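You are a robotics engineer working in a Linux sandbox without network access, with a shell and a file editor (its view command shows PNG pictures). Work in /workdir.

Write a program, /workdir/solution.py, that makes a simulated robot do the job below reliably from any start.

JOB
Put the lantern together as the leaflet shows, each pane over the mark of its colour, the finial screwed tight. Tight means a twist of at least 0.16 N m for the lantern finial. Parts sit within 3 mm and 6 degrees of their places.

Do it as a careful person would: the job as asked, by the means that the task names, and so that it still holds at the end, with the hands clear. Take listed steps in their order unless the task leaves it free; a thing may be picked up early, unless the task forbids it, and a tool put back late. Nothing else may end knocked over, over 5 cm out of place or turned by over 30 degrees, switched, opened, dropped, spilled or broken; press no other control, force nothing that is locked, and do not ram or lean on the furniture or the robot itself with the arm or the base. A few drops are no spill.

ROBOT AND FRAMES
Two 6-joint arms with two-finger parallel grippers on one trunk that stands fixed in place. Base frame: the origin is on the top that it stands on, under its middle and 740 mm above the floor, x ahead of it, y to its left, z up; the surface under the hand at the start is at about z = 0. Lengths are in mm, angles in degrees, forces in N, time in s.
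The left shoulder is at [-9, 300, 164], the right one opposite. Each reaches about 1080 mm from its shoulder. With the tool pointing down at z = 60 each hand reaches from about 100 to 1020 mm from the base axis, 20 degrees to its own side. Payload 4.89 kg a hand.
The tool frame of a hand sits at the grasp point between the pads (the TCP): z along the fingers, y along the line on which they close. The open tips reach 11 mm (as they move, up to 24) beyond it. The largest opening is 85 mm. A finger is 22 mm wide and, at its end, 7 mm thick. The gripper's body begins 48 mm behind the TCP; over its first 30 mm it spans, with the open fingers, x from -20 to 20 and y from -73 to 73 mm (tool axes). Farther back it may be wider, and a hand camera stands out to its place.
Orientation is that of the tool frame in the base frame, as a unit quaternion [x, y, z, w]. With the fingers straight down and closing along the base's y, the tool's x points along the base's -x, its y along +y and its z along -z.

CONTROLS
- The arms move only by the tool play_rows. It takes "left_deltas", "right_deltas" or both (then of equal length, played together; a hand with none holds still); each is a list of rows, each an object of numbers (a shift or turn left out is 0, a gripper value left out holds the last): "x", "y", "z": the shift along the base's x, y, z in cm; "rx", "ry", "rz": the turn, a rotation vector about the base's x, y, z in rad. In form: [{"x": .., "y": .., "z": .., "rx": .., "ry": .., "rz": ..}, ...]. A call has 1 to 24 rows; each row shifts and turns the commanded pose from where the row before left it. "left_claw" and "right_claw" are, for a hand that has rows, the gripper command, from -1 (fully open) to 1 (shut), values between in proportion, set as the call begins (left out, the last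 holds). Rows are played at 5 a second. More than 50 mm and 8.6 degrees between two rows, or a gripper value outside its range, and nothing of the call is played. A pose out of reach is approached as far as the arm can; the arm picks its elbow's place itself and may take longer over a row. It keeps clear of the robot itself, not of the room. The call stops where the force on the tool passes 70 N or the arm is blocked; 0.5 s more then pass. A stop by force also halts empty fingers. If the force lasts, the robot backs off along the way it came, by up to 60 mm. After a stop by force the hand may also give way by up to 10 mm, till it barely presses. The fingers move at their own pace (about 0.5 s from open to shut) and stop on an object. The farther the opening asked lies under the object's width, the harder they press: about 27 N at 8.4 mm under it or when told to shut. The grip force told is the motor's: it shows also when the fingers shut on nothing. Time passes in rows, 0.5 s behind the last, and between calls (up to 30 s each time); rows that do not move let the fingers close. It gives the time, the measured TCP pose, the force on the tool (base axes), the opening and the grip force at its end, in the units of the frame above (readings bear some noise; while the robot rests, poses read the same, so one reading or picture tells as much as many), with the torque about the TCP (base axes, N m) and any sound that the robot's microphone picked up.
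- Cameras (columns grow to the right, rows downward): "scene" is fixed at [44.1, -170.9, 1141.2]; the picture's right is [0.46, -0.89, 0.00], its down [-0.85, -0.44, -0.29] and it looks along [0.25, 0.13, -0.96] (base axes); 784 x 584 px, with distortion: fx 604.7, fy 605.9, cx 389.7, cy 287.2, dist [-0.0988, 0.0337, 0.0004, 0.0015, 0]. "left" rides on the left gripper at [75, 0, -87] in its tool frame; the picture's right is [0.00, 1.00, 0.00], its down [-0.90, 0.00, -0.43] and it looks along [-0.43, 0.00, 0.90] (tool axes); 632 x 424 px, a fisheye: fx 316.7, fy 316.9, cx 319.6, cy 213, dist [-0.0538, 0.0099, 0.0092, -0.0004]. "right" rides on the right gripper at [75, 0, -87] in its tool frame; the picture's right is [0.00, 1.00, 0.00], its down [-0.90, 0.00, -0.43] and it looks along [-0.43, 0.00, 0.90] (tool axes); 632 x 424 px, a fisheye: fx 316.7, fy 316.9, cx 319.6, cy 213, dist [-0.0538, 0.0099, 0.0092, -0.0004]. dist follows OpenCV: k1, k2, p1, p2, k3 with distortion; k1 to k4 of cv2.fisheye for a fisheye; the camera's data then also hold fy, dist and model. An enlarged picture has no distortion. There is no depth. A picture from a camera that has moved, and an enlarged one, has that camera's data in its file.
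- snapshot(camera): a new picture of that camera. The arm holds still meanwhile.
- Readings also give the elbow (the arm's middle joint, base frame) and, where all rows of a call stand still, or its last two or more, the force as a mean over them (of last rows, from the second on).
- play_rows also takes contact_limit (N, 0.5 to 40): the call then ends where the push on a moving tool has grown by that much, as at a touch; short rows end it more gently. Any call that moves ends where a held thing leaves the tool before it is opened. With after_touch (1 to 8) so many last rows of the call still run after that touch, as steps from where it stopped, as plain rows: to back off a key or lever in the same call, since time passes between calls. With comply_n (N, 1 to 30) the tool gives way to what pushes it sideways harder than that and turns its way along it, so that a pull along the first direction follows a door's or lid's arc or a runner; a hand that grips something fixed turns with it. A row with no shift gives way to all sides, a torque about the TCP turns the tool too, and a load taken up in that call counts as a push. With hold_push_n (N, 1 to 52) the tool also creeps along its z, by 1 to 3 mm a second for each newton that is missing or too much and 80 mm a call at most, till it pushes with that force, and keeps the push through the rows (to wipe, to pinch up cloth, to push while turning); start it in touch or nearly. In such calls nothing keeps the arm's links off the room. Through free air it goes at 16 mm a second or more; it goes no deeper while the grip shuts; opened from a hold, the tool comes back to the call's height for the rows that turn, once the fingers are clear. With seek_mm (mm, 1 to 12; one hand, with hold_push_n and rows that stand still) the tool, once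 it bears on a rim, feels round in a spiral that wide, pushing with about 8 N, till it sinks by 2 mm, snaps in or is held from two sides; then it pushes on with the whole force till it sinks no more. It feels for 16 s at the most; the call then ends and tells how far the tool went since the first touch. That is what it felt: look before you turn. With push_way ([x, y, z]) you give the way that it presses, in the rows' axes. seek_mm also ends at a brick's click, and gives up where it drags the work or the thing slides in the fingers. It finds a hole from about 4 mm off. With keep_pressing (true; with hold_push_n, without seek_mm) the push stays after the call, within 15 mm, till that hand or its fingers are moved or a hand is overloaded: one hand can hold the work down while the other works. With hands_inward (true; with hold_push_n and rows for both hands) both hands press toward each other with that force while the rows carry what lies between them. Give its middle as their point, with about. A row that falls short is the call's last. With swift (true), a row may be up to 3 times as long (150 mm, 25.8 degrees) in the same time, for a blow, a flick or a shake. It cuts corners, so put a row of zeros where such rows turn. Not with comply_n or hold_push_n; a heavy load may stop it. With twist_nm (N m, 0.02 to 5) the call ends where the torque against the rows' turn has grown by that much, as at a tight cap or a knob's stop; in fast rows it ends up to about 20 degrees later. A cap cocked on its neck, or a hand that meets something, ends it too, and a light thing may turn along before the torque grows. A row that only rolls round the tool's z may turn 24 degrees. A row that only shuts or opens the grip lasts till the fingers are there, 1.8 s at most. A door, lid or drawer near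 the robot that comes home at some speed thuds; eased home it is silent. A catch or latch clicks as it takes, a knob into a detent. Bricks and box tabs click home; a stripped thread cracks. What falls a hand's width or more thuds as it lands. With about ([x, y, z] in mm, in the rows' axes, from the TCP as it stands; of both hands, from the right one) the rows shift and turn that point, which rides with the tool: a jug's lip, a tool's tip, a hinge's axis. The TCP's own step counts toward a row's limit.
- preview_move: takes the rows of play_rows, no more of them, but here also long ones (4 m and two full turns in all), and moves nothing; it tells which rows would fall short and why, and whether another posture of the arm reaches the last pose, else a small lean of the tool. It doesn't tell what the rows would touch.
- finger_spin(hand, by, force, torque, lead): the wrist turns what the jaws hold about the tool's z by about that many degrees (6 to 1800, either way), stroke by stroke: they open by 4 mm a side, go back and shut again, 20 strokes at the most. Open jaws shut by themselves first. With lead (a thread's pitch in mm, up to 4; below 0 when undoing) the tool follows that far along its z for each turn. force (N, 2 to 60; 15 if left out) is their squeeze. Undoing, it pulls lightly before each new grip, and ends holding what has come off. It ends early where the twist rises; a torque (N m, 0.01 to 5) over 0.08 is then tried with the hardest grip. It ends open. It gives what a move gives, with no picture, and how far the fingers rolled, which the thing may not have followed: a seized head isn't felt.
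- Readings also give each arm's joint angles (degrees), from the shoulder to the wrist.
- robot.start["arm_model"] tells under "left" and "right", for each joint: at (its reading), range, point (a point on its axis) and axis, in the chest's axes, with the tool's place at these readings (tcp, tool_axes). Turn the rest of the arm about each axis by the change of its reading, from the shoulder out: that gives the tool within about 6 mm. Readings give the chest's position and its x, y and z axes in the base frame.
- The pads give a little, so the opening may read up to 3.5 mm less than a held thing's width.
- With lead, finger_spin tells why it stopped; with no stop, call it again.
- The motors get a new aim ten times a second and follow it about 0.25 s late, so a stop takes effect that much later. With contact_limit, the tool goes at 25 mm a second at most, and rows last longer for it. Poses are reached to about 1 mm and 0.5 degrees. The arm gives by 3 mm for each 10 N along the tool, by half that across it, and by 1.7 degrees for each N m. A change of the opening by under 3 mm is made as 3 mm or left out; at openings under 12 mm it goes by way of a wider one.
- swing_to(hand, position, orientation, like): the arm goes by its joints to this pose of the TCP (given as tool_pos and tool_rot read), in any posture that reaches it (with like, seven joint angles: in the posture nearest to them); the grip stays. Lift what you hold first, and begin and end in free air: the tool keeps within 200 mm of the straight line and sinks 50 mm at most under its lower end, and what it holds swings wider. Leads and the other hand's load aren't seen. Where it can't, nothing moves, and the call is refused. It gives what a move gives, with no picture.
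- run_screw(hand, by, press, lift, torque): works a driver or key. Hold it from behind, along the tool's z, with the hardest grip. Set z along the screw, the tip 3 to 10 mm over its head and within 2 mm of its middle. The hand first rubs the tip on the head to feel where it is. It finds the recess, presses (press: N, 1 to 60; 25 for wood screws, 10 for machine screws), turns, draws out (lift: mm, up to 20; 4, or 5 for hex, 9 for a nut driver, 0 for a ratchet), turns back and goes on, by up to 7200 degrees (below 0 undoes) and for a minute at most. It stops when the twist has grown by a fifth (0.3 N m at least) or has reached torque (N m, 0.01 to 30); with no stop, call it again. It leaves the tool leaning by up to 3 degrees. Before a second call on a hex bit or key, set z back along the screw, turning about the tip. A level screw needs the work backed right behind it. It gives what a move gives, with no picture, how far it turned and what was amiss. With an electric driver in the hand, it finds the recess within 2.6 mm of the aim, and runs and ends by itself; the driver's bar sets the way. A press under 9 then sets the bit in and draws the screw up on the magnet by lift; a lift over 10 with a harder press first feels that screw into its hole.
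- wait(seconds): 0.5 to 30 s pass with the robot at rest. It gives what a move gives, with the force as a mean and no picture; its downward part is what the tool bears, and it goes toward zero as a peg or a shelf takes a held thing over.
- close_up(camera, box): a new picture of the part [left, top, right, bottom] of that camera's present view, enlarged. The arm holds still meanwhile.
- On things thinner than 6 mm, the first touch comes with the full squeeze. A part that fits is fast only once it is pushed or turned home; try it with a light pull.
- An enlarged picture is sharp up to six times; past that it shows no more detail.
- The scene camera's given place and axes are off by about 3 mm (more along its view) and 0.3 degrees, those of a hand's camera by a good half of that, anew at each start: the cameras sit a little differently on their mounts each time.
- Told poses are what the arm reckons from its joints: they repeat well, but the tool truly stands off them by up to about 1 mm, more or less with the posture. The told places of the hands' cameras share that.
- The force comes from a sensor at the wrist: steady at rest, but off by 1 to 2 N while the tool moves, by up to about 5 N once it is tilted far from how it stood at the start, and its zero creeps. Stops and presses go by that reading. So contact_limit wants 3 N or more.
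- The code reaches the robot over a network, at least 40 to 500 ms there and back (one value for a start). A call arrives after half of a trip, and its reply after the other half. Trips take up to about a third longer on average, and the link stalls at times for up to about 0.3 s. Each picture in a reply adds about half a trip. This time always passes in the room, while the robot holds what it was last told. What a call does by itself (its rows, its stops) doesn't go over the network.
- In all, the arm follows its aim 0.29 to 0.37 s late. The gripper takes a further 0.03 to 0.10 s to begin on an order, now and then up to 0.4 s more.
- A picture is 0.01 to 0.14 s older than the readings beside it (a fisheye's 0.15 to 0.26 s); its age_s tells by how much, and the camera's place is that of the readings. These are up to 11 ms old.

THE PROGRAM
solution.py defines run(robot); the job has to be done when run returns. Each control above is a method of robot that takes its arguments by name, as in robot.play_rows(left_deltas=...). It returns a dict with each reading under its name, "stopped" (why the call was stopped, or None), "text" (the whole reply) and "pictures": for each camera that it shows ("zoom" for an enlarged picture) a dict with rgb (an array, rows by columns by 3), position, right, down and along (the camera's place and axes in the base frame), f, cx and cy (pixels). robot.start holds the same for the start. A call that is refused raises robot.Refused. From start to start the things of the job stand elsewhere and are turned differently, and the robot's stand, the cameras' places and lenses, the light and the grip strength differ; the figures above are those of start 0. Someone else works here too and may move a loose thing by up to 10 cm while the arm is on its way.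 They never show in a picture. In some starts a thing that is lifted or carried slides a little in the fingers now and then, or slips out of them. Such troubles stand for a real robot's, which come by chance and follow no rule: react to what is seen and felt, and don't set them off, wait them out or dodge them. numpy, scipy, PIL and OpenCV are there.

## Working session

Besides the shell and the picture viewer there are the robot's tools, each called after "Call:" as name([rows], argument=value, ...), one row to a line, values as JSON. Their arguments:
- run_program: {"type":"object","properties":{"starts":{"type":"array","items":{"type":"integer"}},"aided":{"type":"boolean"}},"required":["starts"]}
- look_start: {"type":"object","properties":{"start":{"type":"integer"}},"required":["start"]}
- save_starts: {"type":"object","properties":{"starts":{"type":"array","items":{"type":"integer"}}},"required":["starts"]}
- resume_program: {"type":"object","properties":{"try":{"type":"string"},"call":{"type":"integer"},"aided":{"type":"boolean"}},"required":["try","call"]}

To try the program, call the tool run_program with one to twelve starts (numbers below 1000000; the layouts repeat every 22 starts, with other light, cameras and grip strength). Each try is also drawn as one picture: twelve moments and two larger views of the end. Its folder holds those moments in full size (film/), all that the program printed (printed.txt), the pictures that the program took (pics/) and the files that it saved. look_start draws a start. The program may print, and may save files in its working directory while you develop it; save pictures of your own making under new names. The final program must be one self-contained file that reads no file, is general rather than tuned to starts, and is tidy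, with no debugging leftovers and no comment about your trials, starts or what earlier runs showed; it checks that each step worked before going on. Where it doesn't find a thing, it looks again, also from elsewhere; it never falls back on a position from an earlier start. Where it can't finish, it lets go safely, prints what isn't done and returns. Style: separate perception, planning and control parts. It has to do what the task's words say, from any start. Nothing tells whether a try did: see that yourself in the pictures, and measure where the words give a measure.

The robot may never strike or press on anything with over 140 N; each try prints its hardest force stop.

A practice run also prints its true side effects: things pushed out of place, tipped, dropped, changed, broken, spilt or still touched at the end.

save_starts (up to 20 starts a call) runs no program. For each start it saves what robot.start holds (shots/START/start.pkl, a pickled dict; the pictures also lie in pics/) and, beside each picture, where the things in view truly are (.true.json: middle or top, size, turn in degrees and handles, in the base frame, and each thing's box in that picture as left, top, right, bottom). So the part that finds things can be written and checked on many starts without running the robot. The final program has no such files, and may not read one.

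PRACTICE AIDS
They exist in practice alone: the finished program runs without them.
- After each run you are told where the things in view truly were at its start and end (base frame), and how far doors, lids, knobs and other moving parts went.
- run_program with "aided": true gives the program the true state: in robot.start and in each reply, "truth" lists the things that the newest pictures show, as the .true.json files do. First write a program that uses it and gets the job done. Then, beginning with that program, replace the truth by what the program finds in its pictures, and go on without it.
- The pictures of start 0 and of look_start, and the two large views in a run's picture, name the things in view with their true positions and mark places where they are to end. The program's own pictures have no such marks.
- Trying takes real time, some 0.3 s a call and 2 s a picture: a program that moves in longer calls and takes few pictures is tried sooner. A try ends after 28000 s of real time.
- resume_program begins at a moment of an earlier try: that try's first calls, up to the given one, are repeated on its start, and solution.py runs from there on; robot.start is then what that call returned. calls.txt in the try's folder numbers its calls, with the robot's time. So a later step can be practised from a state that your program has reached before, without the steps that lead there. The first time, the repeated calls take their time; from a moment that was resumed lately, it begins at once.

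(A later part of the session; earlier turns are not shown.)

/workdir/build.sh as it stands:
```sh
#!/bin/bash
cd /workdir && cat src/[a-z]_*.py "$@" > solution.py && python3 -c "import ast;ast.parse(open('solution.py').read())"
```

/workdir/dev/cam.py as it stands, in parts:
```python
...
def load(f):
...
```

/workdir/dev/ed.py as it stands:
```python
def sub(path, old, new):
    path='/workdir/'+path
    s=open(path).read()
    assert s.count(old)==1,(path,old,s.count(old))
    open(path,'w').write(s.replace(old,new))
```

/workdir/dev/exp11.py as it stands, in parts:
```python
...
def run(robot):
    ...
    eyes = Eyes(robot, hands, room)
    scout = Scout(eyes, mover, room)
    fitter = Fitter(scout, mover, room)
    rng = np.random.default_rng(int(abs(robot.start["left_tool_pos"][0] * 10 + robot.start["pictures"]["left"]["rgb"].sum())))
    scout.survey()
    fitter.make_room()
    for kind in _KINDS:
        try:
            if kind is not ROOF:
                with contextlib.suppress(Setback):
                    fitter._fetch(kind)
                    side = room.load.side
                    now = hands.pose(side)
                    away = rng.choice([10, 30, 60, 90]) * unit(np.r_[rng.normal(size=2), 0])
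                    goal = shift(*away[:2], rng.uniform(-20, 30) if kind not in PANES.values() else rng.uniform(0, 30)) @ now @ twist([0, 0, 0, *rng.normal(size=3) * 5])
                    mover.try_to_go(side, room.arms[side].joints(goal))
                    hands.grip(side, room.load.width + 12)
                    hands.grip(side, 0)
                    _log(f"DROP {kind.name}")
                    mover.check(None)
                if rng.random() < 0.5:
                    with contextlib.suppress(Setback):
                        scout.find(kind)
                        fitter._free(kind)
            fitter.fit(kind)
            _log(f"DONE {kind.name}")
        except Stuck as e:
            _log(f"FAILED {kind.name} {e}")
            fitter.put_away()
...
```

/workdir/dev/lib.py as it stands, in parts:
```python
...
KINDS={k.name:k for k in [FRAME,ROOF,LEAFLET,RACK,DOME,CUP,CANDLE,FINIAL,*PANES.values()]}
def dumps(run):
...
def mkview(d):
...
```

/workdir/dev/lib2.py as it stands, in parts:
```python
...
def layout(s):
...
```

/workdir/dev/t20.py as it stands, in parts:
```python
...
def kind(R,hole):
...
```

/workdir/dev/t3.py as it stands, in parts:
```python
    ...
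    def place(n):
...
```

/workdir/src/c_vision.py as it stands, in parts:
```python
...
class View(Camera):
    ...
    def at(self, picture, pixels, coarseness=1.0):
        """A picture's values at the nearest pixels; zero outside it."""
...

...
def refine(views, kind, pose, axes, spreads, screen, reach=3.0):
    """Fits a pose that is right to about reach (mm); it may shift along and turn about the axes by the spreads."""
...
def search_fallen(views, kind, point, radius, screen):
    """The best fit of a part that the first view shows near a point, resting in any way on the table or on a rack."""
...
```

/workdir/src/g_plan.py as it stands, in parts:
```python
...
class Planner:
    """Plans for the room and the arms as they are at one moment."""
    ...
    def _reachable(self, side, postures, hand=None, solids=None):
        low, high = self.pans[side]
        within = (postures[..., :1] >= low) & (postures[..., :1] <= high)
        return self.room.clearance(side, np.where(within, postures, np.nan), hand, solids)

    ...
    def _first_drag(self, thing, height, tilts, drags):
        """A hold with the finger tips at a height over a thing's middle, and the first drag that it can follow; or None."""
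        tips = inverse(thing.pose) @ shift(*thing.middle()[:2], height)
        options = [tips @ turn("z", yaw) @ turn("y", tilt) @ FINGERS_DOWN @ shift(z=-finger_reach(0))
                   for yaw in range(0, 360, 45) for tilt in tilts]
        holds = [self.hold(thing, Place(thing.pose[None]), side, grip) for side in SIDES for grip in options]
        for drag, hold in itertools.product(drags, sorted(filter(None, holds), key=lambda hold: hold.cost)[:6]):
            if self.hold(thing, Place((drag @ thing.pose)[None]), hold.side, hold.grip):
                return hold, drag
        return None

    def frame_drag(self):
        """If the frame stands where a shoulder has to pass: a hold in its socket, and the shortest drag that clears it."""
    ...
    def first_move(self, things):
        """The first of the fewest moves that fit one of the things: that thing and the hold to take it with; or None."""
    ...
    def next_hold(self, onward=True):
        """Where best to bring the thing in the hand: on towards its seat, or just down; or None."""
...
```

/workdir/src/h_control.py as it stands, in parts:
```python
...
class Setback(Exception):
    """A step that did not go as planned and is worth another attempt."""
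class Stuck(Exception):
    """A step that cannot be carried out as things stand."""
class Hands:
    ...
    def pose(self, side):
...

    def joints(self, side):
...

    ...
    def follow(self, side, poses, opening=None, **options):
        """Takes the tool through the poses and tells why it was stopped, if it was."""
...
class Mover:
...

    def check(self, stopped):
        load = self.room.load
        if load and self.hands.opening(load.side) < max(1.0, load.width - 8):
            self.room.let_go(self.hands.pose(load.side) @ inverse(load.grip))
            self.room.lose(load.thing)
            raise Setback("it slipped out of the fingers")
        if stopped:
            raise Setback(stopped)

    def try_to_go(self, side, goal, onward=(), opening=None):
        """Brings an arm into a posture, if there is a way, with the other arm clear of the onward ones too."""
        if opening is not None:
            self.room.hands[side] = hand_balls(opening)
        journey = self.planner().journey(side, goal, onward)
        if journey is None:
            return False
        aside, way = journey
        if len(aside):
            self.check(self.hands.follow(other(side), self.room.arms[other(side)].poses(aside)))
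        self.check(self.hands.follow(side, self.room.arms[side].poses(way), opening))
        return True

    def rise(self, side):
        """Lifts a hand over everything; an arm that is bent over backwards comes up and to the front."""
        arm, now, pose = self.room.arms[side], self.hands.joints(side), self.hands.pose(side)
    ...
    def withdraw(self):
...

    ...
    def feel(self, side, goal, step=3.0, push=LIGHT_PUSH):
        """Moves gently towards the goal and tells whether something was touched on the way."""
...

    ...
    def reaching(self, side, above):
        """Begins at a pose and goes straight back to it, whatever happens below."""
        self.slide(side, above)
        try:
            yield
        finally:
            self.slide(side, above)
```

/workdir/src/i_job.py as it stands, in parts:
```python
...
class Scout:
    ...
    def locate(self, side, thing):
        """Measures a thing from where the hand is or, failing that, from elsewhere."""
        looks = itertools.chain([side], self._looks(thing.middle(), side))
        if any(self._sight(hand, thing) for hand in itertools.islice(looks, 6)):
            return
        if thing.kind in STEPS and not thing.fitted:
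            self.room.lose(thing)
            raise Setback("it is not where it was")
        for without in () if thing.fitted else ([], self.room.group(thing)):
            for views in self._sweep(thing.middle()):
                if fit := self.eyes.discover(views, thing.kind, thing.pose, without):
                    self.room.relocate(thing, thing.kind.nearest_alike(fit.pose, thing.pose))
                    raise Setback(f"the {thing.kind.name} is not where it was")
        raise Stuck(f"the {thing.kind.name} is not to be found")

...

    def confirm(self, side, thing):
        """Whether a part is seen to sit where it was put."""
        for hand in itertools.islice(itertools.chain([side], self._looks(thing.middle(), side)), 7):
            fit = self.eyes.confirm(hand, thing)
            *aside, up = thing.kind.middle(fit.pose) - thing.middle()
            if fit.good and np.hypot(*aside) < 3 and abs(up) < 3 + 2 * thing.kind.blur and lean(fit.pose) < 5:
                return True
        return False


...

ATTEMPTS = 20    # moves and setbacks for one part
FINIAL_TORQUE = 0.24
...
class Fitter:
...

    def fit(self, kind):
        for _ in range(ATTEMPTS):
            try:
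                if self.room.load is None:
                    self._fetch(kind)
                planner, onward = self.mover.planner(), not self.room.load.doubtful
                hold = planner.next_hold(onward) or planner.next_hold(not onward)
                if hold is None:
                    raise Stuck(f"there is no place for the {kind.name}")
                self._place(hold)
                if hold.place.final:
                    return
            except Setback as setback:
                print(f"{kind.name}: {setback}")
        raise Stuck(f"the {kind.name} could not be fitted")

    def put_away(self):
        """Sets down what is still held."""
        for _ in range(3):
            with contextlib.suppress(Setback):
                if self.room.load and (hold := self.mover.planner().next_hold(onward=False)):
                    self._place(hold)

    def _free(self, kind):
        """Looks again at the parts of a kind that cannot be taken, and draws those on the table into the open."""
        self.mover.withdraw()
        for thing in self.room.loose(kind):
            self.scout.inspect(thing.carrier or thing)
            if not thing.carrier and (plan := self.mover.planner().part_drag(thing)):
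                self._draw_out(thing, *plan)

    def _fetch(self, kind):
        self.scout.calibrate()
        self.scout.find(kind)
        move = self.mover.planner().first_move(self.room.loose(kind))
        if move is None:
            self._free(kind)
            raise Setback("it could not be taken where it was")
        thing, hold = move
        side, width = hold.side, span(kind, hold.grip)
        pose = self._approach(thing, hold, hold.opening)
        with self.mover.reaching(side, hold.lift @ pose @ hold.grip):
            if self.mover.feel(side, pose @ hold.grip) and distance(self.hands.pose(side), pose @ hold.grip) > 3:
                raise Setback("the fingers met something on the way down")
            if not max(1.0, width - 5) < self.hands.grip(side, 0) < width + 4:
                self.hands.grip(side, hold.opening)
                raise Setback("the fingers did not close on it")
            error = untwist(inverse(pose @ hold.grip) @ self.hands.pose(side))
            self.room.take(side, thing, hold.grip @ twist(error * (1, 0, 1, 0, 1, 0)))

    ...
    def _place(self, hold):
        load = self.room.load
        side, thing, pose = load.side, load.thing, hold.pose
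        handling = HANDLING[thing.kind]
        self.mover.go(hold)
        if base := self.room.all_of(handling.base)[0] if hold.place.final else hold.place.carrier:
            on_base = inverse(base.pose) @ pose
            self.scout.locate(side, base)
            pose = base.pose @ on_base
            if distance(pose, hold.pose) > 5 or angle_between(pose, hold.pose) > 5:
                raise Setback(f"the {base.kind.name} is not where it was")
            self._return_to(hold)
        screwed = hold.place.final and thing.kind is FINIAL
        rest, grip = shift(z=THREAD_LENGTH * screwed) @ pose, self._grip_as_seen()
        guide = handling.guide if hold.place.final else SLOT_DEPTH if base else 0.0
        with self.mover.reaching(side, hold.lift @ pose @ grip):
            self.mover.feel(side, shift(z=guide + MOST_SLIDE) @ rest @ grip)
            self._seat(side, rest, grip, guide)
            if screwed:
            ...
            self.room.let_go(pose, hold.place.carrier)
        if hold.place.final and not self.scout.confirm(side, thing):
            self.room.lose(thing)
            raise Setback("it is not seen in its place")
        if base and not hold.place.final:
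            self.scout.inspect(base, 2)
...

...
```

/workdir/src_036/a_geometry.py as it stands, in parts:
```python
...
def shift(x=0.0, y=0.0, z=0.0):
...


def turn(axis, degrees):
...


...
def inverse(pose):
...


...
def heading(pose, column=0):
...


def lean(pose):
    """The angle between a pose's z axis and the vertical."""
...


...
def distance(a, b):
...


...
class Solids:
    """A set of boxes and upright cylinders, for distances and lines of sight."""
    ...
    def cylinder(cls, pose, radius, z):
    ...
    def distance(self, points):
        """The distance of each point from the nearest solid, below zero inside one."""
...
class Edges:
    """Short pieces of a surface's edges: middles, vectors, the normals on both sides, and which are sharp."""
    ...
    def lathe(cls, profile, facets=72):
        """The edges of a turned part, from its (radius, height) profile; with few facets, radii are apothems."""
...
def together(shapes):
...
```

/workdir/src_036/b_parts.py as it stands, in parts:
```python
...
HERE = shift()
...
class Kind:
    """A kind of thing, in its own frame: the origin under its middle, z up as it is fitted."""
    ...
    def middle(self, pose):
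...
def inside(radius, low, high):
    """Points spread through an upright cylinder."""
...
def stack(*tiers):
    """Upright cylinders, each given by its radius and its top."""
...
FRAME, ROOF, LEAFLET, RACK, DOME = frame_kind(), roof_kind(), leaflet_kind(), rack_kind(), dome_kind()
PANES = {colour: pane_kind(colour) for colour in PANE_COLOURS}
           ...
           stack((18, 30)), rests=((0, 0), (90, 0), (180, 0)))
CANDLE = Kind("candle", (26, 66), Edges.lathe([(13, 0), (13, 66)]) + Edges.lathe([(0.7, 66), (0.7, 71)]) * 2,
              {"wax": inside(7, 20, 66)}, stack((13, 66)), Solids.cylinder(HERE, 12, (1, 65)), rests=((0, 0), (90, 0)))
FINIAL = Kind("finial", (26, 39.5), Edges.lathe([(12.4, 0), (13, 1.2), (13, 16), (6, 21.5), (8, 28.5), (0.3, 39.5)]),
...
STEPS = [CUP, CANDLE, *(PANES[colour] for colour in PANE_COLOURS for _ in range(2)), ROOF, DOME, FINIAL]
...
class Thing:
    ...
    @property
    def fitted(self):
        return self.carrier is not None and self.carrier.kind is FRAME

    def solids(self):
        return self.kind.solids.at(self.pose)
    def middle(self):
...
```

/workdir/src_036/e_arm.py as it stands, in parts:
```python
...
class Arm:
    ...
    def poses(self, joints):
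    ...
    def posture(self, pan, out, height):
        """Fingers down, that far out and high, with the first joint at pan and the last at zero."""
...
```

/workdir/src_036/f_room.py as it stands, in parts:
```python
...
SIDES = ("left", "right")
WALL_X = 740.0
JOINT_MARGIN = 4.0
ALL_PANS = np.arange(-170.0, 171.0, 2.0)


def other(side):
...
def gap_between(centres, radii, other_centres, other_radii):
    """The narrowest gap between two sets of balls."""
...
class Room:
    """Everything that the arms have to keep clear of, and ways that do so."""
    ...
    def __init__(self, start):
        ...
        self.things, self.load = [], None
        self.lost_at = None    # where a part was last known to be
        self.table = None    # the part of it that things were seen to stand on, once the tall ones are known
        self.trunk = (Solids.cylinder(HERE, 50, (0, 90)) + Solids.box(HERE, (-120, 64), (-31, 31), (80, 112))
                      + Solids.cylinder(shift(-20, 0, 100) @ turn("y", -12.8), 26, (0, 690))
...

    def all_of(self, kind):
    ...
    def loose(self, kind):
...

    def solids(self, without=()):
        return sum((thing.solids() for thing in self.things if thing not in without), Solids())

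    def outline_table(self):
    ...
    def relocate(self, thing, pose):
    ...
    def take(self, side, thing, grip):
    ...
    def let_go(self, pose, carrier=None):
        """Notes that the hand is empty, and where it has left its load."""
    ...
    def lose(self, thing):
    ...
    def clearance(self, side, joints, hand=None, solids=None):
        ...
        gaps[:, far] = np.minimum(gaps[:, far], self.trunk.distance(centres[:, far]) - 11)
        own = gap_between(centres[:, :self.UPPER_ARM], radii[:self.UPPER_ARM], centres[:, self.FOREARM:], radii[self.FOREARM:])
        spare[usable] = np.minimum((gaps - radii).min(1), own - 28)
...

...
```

View /workdir/pics/m.png

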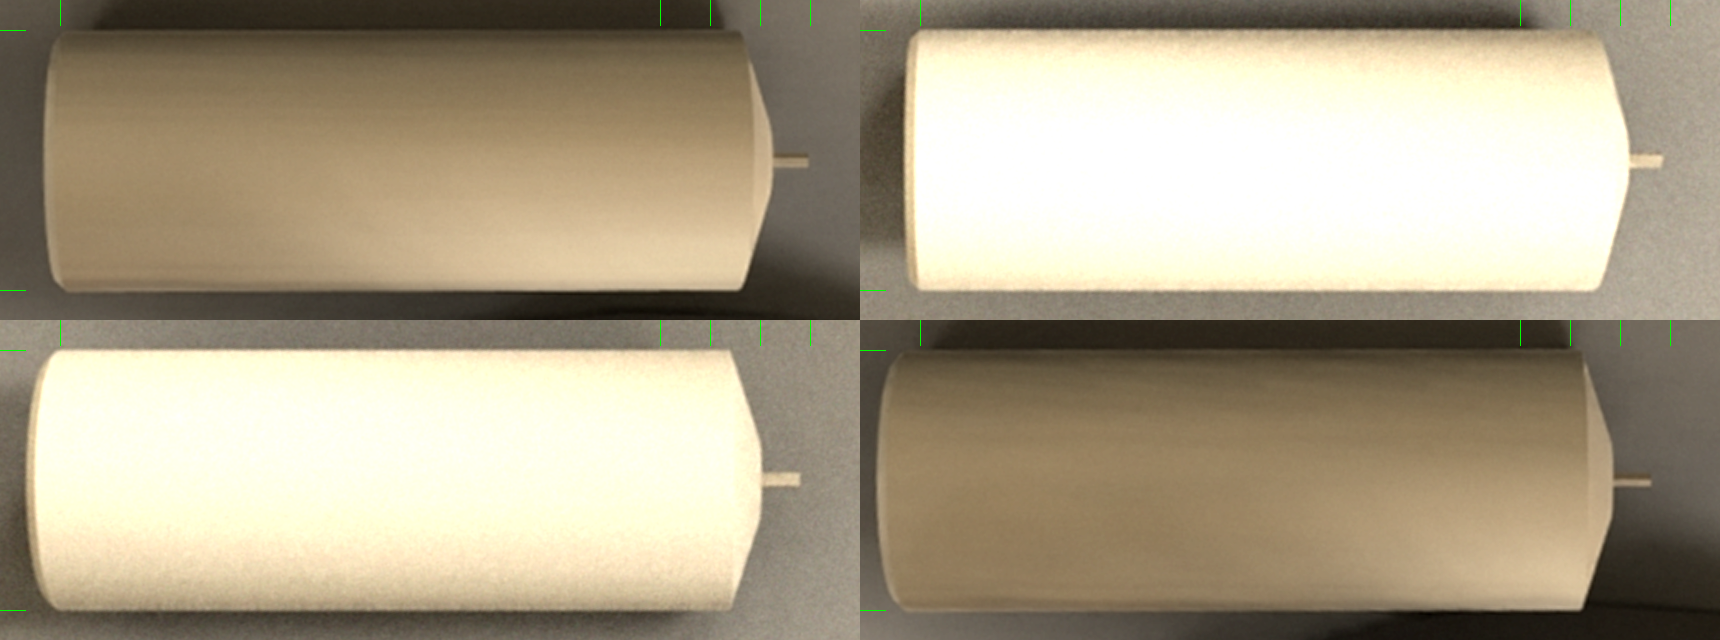

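```bash
cd /workdir; cat > /tmp/e1.py <<'EOF'
exec(open('/workdir/dev/ed.py').read())
sub('src/b_parts.py','''CANDLE = Kind("candle", (26, 66), Edges.lathe([(13, 0), (13, 66)]) + Edges.lathe([(0.7, 66), (0.7, 71)]) * 2,
              {"wax": inside(7, 20, 66)}, stack((13, 66)), Solids.cylinder(HERE, 12, (1, 65)), rests=((0, 0), (90, 0)))''',
'''CANDLE = Kind("candle", (26, 71), Edges.lathe([(12, 0), (13, 1), (13, 68), (3, 71)]) + Edges.lathe([(0.7, 71), (0.7, 75)]) * 2,
              {"wax": inside(7, 20, 66)}, stack((13, 70)), Solids.cylinder(HERE, 12, (1, 67)), rests=((0, 0), (90, 0)))''')
# drags are lined up with the thing
sub('src/g_plan.py','''        tips = inverse(thing.pose) @ shift(*thing.middle()[:2], height)
''','''        along = heading(thing.pose, np.abs(thing.pose[2, :3]).argmin())
        tips = inverse(thing.pose) @ shift(*thing.middle()[:2], height) @ turn("z", along)
''')
# failures
sub('src/f_room.py','''        self.lost_at = None    # where a part was last known to be
''','''        self.lost_at = None    # where a part was last known to be
        self.failures = collections.defaultdict(list)    # for each arm, postures at which something went wrong
''')
sub('src/g_plan.py','''        within = (postures[..., :1] >= low) & (postures[..., :1] <= high)
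''','''        failures = sum(np.abs(postures - failure).max(-1, keepdims=True) < 10 for failure in self.room.failures[side])
        within = (postures[..., :1] >= low) & (postures[..., :1] <= high) & (failures < 2)
''')
sub('src/f_room.py','''        own = gap_between(''','''        from_base = np.linalg.norm(centres[..., :2] - self.arms[other(side)].base[:2], axis=-1) - BASE_BERTH
        gaps = np.minimum(gaps, np.maximum(from_base, centres[..., 2] - 250))
        own = gap_between(''')
sub('src/f_room.py','''JOINT_MARGIN = 4.0
''','''JOINT_MARGIN = 4.0
BASE_BERTH = 99.0    # that an arm gives to the axis of the other one's base
''')
sub('src/h_control.py','''        """Brings an arm into a posture, if there is a way, with the other arm clear of the onward ones too."""
''','''        """Brings an arm into a posture, with the other arm clear of the onward ones too; tells whether it got there."""
''')
sub('src/h_control.py','''        aside, way = journey
        if len(aside):
            self.check(self.hands.follow(other(side), self.room.arms[other(side)].poses(aside)))
        self.check(self.hands.follow(side, self.room.arms[side].poses(way), opening))
        return True
''','''        aside, way = journey
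        stopped = len(aside) and self.hands.follow(other(side), self.room.arms[other(side)].poses(aside))
        stopped = stopped or self.hands.follow(side, self.room.arms[side].poses(way), opening)
        self.check()
        if stopped:
            self.room.failures[side].append(goal)
        return not stopped
''')
sub('src/h_control.py','''    def check(self, stopped):''','''    def check(self, stopped=None):''')
sub('src/h_control.py','''        try:
            yield
        finally:''','''        try:
            yield
        except Setback:
            self.room.failures[side].append(self.room.arms[side].joints(above))
            raise
        finally:''')
sub('src/i_job.py','''            if self.mover.feel(side, pose @ hold.grip) and distance(self.hands.pose(side), pose @ hold.grip) > 3:
                raise Setback("the fingers met something on the way down")
''','''            self.mover.feel(side, pose @ hold.grip)
            if distance(self.hands.pose(side), pose @ hold.grip) > 3:
                raise Setback("the fingers did not get down to it")
''')
sub('src/i_job.py','''        self.mover.withdraw()
        for thing in self.room.loose(kind):''','''        self.mover.withdraw()
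        self.room.failures.clear()
        for thing in self.room.loose(kind):''')
sub('src/i_job.py','''    def fit(self, kind):
        for _ in range(ATTEMPTS):
            try:
                if self.room.load is None:
                    self._fetch(kind)
                planner, onward = self.mover.planner(), not self.room.load.doubtful
                hold = planner.next_hold(onward) or planner.next_hold(not onward)
                if hold is None:
                    raise Stuck(f"there is no place for the {kind.name}")
                self._place(hold)
                if hold.place.final:
                    return
            except Setback as setback:
''','''    def fit(self, kind):
        """Moves parts of a kind until one more of them is seen to sit in the lantern."""
        earlier = self.room.fitted()
        self.room.failures.clear()
        for _ in range(ATTEMPTS):
            try:
                if self.room.fitted() == earlier:
                    self._move(kind)
                for thing in self.room.fitted() - earlier:
                    self.scout.confirm(thing)
                    return
            except Setback as setback:
''')
sub('src/i_job.py','''    def put_away(self):''','''    def _move(self, kind):
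        """Brings a part one move nearer to its seat, or sets it down if it may sit askew in the fingers."""
        if self.room.load is None:
            self._fetch(kind)
        planner, onward = self.mover.planner(), not self.room.load.doubtful
        hold = planner.next_hold(onward) or planner.next_hold(not onward)
        if hold is None:
            raise Stuck(f"there is no place for the {kind.name}")
        self._place(hold)

    def put_away(self):''')
sub('src/i_job.py','''        if hold.place.final and not self.scout.confirm(side, thing):
            self.room.lose(thing)
            raise Setback("it is not seen in its place")
''','')
sub('src/i_job.py','''    def confirm(self, side, thing):
        """Whether a part is seen to sit where it was put."""
''','''    def confirm(self, thing):
        """Makes sure that a part is seen to sit where it was put."""
        side = min(SIDES, key=lambda side: distance(self.mover.hands.pose(side), thing.pose))
''')
sub('src/i_job.py','''                return True
        return False

''','''                return
        self.room.lose(thing)
        raise Setback("it is not seen in its place")

''')
sub('src/i_job.py','ATTEMPTS = 20 ','ATTEMPTS = 30 ')
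sub('src/f_room.py','''    def solids(self, without=()):''','''    def fitted(self):
        return {thing for thing in self.things if thing.fitted}

    def solids(self, without=()):''')
EOF
python3 /tmp/e1.py; cp dev/candles.pkl /tmp/candles_old.pkl
cat > dev/t31.py <<'EOF'
exec(open('/workdir/dev/lib2.py').read())
for run,n,ks,t,P in pickle.load(open('/workdir/dev/candles.pkl','rb')):
    D=dumps(run); V=[mkview(D[k]) for k in ks]; d=D[ks[0]]
    scr=together([Solids()]+[KINDS[a].solids.at(p) for a,p,_ in d['things']])
    F=[search_fallen(V[k:]+V[:k],CANDLE,np.array(t['centre']),16,scr) for k in range(3)]
    f=max(F,key=lambda f:f.merit); Q=f.pose@shift(z=71)@turn('y',180)
    for _ in range(2): g=refine(V,CANDLE,Q,shift(*CANDLE.middle(Q)),(8,8,2,8,8,8),scr,4); Q=g.pose
    print(run,n,t['tilt'],'same as old' if f.pose[:3,2]@P[:3,2]>0 else 'FLIPPED',f"s{f.support:.2f} m{f.merit:.0f} | other s{g.support:.2f} m{g.merit:.0f}",(CANDLE.middle(f.pose)-t['centre']).round(1),[int(np.sign(x.pose[:3,2]@f.pose[:3,2])) for x in F],flush=True)
EOF
timeout 560 python3 dev/t31.py
```

```text
037_start265 209 0 same as old s0.87 m127 | other s0.65 m64 [ 0.3  0.4 -0.4] [1, 1, 1]
037_start267 161 0 same as old s0.87 m126 | other s0.64 m63 [-1.5  0.6 -0.3] [1, 1, 1]
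037_start269 172 90 FLIPPED s0.92 m155 | other s0.81 m139 [ 0.7 -0.8  0.2] [1, 1, 1]
037_start269 206 90 same as old s0.90 m153 | other s0.72 m97 [ 0.2 -0.5 -0. ] [1, 1, 1]
037_start269 241 90 same as old s0.91 m160 | other s0.75 m111 [ 0.7 -1.1 -0.4] [1, 1, 1]
037_start269 278 90 FLIPPED s0.82 m128 | other s0.70 m88 [ 0.5 -0.5 -0.5] [1, 1, 1]
037_start271 153 0 same as old s0.88 m129 | other s0.64 m63 [ 1.2  0.6 -0.3] [1, 1, 1]
037_start271 181 90 same as old s0.94 m169 | other s0.75 m115 [0.7 0.5 0.7] [1, 1, 1]
037_start274 183 0 same as old s0.68 m75 | other s0.55 m40 [-0.6 -1.  -0.1] [1, 1, 1]
037_start281 194 0 same as old s0.85 m121 | other s0.64 m63 [ 0.8 -0.5 -0.1] [1, 1, 1]
```

```bash
cd /workdir; sed -n 165,194p src/a_geometry.py; cat > dev/t32.py <<'EOF'
exec(open('/workdir/dev/lib2.py').read())
import re
def K(e,h=71): return Kind("candle",(26,h),e,CANDLE.paint,CANDLE.solids,CANDLE.core,rests=CANDLE.rests)
wick=Edges.lathe([(0.7,71),(0.7,75)])
M={'old':K(Edges.lathe([(13,0),(13,66)])+Edges.lathe([(0.7,66),(0.7,71)])*2,66),
 'new':CANDLE,
 'soft':K(Edges.lathe([(12,0),(13,1),(13,68),(3,71),(0.7,71)])+wick*2),
 'soft1':K(Edges.lathe([(12,0),(13,1),(13,68),(3,71),(0.7,71),(0.7,75)]))}
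res={}
for f in sorted(glob.glob('/workdir/runs/03[4-7]_*/log.txt')):
    run=f.split('/')[-2]
    if run.startswith('035'): continue
    D=dumps(run); seen=set()
    for m in re.finditer(r'\[(\d+)\]\s+(search|confirm|in_hand).* candle \[([-\d., ]+)\] yaw\S+ lean(\S+) s(\S+).*GOOD',open(f).read()):
        n,what,c,ln=int(m[1]),m[2],np.array(eval(m[3])),float(m[4])
        if ln>8 or what in seen or n not in D: continue
        seen.add(what); d=D[n]; v=mkview(d); P=shift(*c)@shift(z=-33)
        scr=together([Solids()]+[KINDS[a].solids.at(p) for a,p,_ in d['things'] if a!='candle']) if what!='in_hand' else Solids()
        r=[]
        for k,kind in M.items():
            g=refine([v],kind,P,shift(*c),(3,3,2 if what!='search' or not v.calibrated else .7,0,0,0),scr,2.5); r.append((g.support,g.pose[2,3]-P[2,3]))
        res.setdefault(what,[]).append(r)
for w,r in res.items():
    r=np.array(r); print(w,len(r),list(M)); print(' mean',r[...,0].mean(0).round(2),'min',r[...,0].min(0).round(2),'dz',r[...,1].mean(0).round(1))
EOF
timeout 560 python3 dev/t32.py
```

```text
@dataclass
class Edges:
    """Short pieces of a surface's edges: middles, vectors, the normals on both sides, and which are sharp."""
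    points: np.ndarray
    vectors: np.ndarray
    normals: np.ndarray
    sharp: np.ndarray

    @classmethod
    def cut(cls, starts, ends, normals, sharp, spacing):
        counts = np.ceil(np.linalg.norm(ends - starts, axis=1) / spacing).astype(int)
        edge = np.repeat(np.arange(len(counts)), counts)
        vectors = (ends - starts)[edge] / counts[edge, None]
        piece = np.arange(len(edge)) - (np.cumsum(counts) - counts)[edge] + 0.5
        return cls(starts[edge] + piece[:, None] * vectors, vectors, normals[edge], sharp[edge])

    @classmethod
    def skin(cls, rings, spacing=1.5):
        """The edges of the surface through rings of corners, each anticlockwise, from the bottom up."""
        onward = np.roll(rings, -1, axis=1)
        cap = np.broadcast_to(UP, rings[:1].shape)
        faces = np.concatenate([-cap, unit(np.cross(onward[1:] - rings[:-1], rings[1:] - onward[:-1])), cap])
        normals = np.concatenate([np.stack([faces[:-1], faces[1:]], -2),
                                  np.stack([np.roll(faces, 1, axis=1), faces], -2)[1:-1]])
        sharp = (normals[..., 0, :] * normals[..., 1, :]).sum(-1) < 0.85
        sharp[[0, len(rings) - 1]] = True
        return cls.cut(np.concatenate([rings, rings[:-1]]).reshape(-1, 3), np.concatenate([onward, rings[1:]]).reshape(-1, 3),
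                       normals.reshape(-1, 2, 3), sharp.ravel(), spacing)

    @classmethod
search 18 ['old', 'new', 'soft', 'soft1']
 mean [0.86 0.9  0.96 0.96] min [0.75 0.77 0.9  0.93] dz [ 0.4 -0.2 -0.2 -0.2]
in_hand 16 ['old', 'new', 'soft', 'soft1']
 mean [0.68 0.69 0.73 0.75] min [0.55 0.38 0.43 0.45] dz [ 0.2 -1.7 -1.7 -1.7]
confirm 16 ['old', 'new', 'soft', 'soft1']
 mean [0.92 0.84 0.96 0.96] min [0.9  0.81 0.94 0.94] dz [ 0.1 -1.6 -1.6 -1.6]
```

```bash
cd /workdir; cat > /tmp/e2.py <<'EOF'
exec(open('/workdir/dev/ed.py').read())
sub('src/b_parts.py','Edges.lathe([(12, 0), (13, 1), (13, 68), (3, 71)]) + Edges.lathe([(0.7, 71), (0.7, 75)]) * 2,','Edges.lathe([(12, 0), (13, 1), (13, 68), (3, 71), (0.7, 71), (0.7, 75)]),')
EOF
python3 /tmp/e2.py; timeout 560 python3 dev/t31.py; cat dev/t22.py | head -40
```

```text
037_start265 209 0 same as old s0.97 m130 | other s0.65 m64 [ 0.3  0.4 -0.4] [1, 1, 1]
037_start267 161 0 same as old s0.98 m131 | other s0.64 m63 [-1.5  0.6 -0.3] [1, 1, 1]
037_start269 172 90 FLIPPED s0.93 m154 | other s0.84 m137 [ 0.7 -0.8  0.2] [1, 1, 1]
037_start269 206 90 same as old s0.91 m148 | other s0.73 m96 [ 0.2 -0.5 -0. ] [1, 1, 1]
037_start269 241 90 same as old s0.92 m155 | other s0.75 m105 [ 0.7 -1.1 -0.4] [1, 1, 1]
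037_start269 278 90 FLIPPED s0.83 m123 | other s0.72 m89 [ 0.5 -0.5 -0.5] [1, 1, 1]
037_start271 153 0 same as old s0.98 m133 | other s0.64 m63 [ 1.2  0.6 -0.3] [1, 1, 1]
037_start271 181 90 same as old s0.95 m162 | other s0.77 m115 [0.7 0.5 0.7] [1, 1, 1]
037_start274 183 0 same as old s0.77 m84 | other s0.55 m38 [-0.6 -1.  -0.1] [1, 1, 1]
037_start281 194 0 same as old s0.95 m125 | other s0.64 m62 [ 0.8 -0.5 -0.1] [1, 1, 1]
exec(open('/workdir/dev/lib2.py').read())
def chain(R,thing,label):
    post={s:R.arms[s].posture(-20,380,380) for s in SIDES}; t0=time.time(); out=[]
    for _ in range(5):
        mv=Planner(R,post).first_move([thing])
        if not mv: out.append('NONE'); break
        h=mv[1]; R.take(h.side,thing,h.grip); post[h.side]=h.postures[-1]
        out.append(f"{h.side[0]} g{180-lean(h.grip):.0f}{'E' if by_edges(thing.kind,h.grip) else ''} hand{180-lean(h.pose@h.grip):.0f} o{h.opening:.0f}")
        n=Planner(R,post).next_hold()
        if not n: out.append('NOPUT'); R.let_go(h.pose); break
        R.let_go(n.pose,n.place.carrier)
        out.append(f"-> {'FINAL' if n.place.final else 'rack' if n.place.carrier else 'table'} l{lean(n.pose):.0f} hand{180-lean(n.pose@n.grip):.0f};")
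        if n.place.final: break
    print(label,' '.join(out),f'{time.time()-t0:.0f}s',flush=True)
if __name__=='__main__':
    for c in eval(open('/workdir/dev/drops.py').read().split('import re')[0] and 'None') or []: pass
```

```bash
cd /workdir; cat > dev/t33.py <<'EOF'
exec(open('/workdir/dev/lib2.py').read())
start=pickle.load(open('/workdir/shots/0/start.pkl','rb'))
for s in map(int,sys.argv[1:]):
    R=Room(start); R.things=layout(s); t0=time.time()
    for t in R.things:
        if t.kind in PANES.values(): t.carrier=min(R.all_of(RACK),key=lambda r:distance(r.pose,t.pose))
    R.outline_table(); post={sd:R.arms[sd].posture(-20,380,380) for sd in SIDES}; out=[]
    if plan:=Planner(R,post).frame_drag():
        out.append(f'drag {plan[0].side} {plan[1][:2,3].round()} yaw{heading(plan[0].grip):.0f}'); fr=R.all_of(FRAME)[0]; R.relocate(fr,plan[1]@fr.pose)
    for kind in STEPS:
        txt=[]
        for _ in range(4):
            mv=Planner(R,post).first_move(R.loose(kind))
            if not mv: txt.append('NONE'); break
            thing,h=mv; R.take(h.side,thing,h.grip); post[h.side]=h.postures[-1]
            n=Planner(R,post).next_hold()
            if not n: txt.append('NOPUT'); R.let_go(h.pose); break
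            txt.append(f"{h.side[0]}{180-lean(h.grip):.0f}"); R.let_go(n.pose,n.place.carrier); post[h.side]=R.arms[h.side].posture(-20,380,380)
            if n.place.final: break
        out.append(kind.name[:3]+':'+'>'.join(txt))
    print(s,' '.join(out),f'{time.time()-t0:.0f}s',flush=True)
EOF
export OMP_NUM_THREADS=1 OPENBLAS_NUM_THREADS=1; (timeout 570 python3 dev/t33.py 0 1 2 3 4 5 6 7 8 9 10 > /tmp/a.txt 2>&1 &  timeout 570 python3 dev/t33.py 11 12 13 14 15 16 17 18 19 20 21 > /tmp/b.txt 2>&1; wait); cat /tmp/a.txt /tmp/b.txt
```

```text
0 cup:r0 can:r30 red:l0 red:l0 yel:l0 yel:l0 gre:l0 gre:l0 blu:l0 blu:l0 roo:r0 dom:r0 fin:r90>r50>r0 33s
1 cup:l0 can:r0 red:r0 red:l0 yel:l0 yel:l0 gre:l0 gre:r40>r0 blu:l0 blu:l15 roo:r0 dom:r40>r0 fin:r50>r0 34s
2 cup:r0 can:r15 red:r0 red:r15 yel:r0 yel:l0 gre:r0 gre:r0 blu:r0 blu:r15 roo:r0 dom:r0 fin:r50>r0 8s
3 cup:l0 can:l0 red:l0 red:l0 yel:r0 yel:l0 gre:l0 gre:l0 blu:l0 blu:l0 roo:l0 dom:r0 fin:r40>r0 11s
4 cup:r15>r0 can:l15 red:r0 red:r0 yel:r0 yel:l0 gre:r0 gre:r0 blu:r0 blu:r0 roo:r0 dom:r0 fin:r40>r0 14s
5 cup:l0 can:l15 red:l0 red:r0 yel:r0 yel:r0 gre:r0 gre:r0 blu:r0 blu:r0 roo:l0 dom:l0 fin:r40>l0 11s
6 cup:l0 can:l0 red:l0 red:l0 yel:l0 yel:l0 gre:l0 gre:l0 blu:l0 blu:l0 roo:l0 dom:l0 fin:r50>l0 12s
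7 cup:r0 can:l0 red:l0 red:r15 yel:l0 yel:l30>l0 gre:l0 gre:r15 blu:l0 blu:r15 roo:l0 dom:l0 fin:r120>l50>l0 41s
8 cup:l30>r0 can:r0 red:r0 red:l0 yel:r0 yel:l0 gre:l0 gre:l0 blu:l0 blu:l0 roo:l0 dom:r0 fin:r105>r50>r0 41s
9 cup:r0 can:r0 red:r0 red:l0 yel:r0 yel:r0 gre:r0 gre:l0 blu:r0 blu:l0 roo:r0 dom:l0 fin:l75>l50>r0 36s
10 drag right [ -0. -25.] yaw180 cup:r0 can:r0 red:l0 red:r0 yel:l0 yel:l0 gre:r0 gre:l15 blu:l0 blu:r0 roo:l0 dom:l0 fin:r50>l0 13s
11 cup:l0 can:r0 red:l0 red:r0 yel:r0 yel:r0 gre:r0 gre:l0 blu:l0 blu:l0 roo:l0 dom:r0 fin:r45>r0 12s
12 cup:r0 can:r0 red:r0 red:r0 yel:r0 yel:l0 gre:r0 gre:l0 blu:r0 blu:r0 roo:r0 dom:r0 fin:r40>r0 8s
13 cup:l15>r0 can:l0 red:l0 red:l0 yel:l0 yel:l0 gre:l0 gre:l0 blu:l0 blu:r0 roo:l0 dom:l0 fin:l90>l50>l0 45s
14 cup:l0 can:l15 red:l0 red:r0 yel:r0 yel:r0 gre:r0 gre:l0 blu:l0 blu:l0 roo:l0 dom:r0 fin:r50>r0 12s
15 cup:r30>r0 can:r0 red:r0 red:l0 yel:r0 yel:l0 gre:r0 gre:l0 blu:r0 blu:l0 roo:r0 dom:r0 fin:r90>l50>r0 42s
16 cup:l0 can:l0 red:l0 red:r0 yel:l0 yel:r0 gre:l0 gre:r0 blu:r0 blu:l0 roo:r0 dom:r0 fin:r40>r0 10s
17 cup:l0 can:l0 red:l0 red:r0 yel:l0 yel:r0 gre:r0 gre:l0 blu:l0 blu:l0 roo:l0 dom:r0 fin:r40>r0 10s
18 cup:r0 can:l0 red:l0 red:r0 yel:l0 yel:r0 gre:l0 gre:l0 blu:l0 blu:l0 roo:l0 dom:r15 fin:r50>r0 11s
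19 cup:l0 can:l0 red:l0 red:l0 yel:l0 yel:l0 gre:l0 gre:l0 blu:l0 blu:l0 roo:l0 dom:l0 fin:r40>l0 12s
20 cup:l0 can:l0 red:r0 red:r0 yel:r0 yel:r0 gre:r0 gre:r0 blu:r0 blu:r0 roo:l0 dom:l0 fin:r50>l0 12s
21 cup:l0 can:r0 red:l0 red:r0 yel:r0 yel:l0 gre:l0 gre:l0 blu:l0 blu:l0 roo:r0 dom:r0 fin:r40>r0 9s
```

```bash
cd /workdir; rm -rf src_037; cp -r src src_037; sed -i 's/if kind is not ROOF:/if kind not in (ROOF, CUP):/; s/if rng.random() < 0.5:/if rng.random() < (0.5 if kind in PANES.values() else 0):/' dev/exp11.py; ./build.sh dev/log.py dev/exp11.py
python3 -c "
import ast,builtins
src=open('/workdir/solution.py').read(); compile(src,'s','exec'); print('ok')"; python3 -m pyflakes solution.py 2>&1 | head
```

```text
ok
python3.13: No module named pyflakes
```

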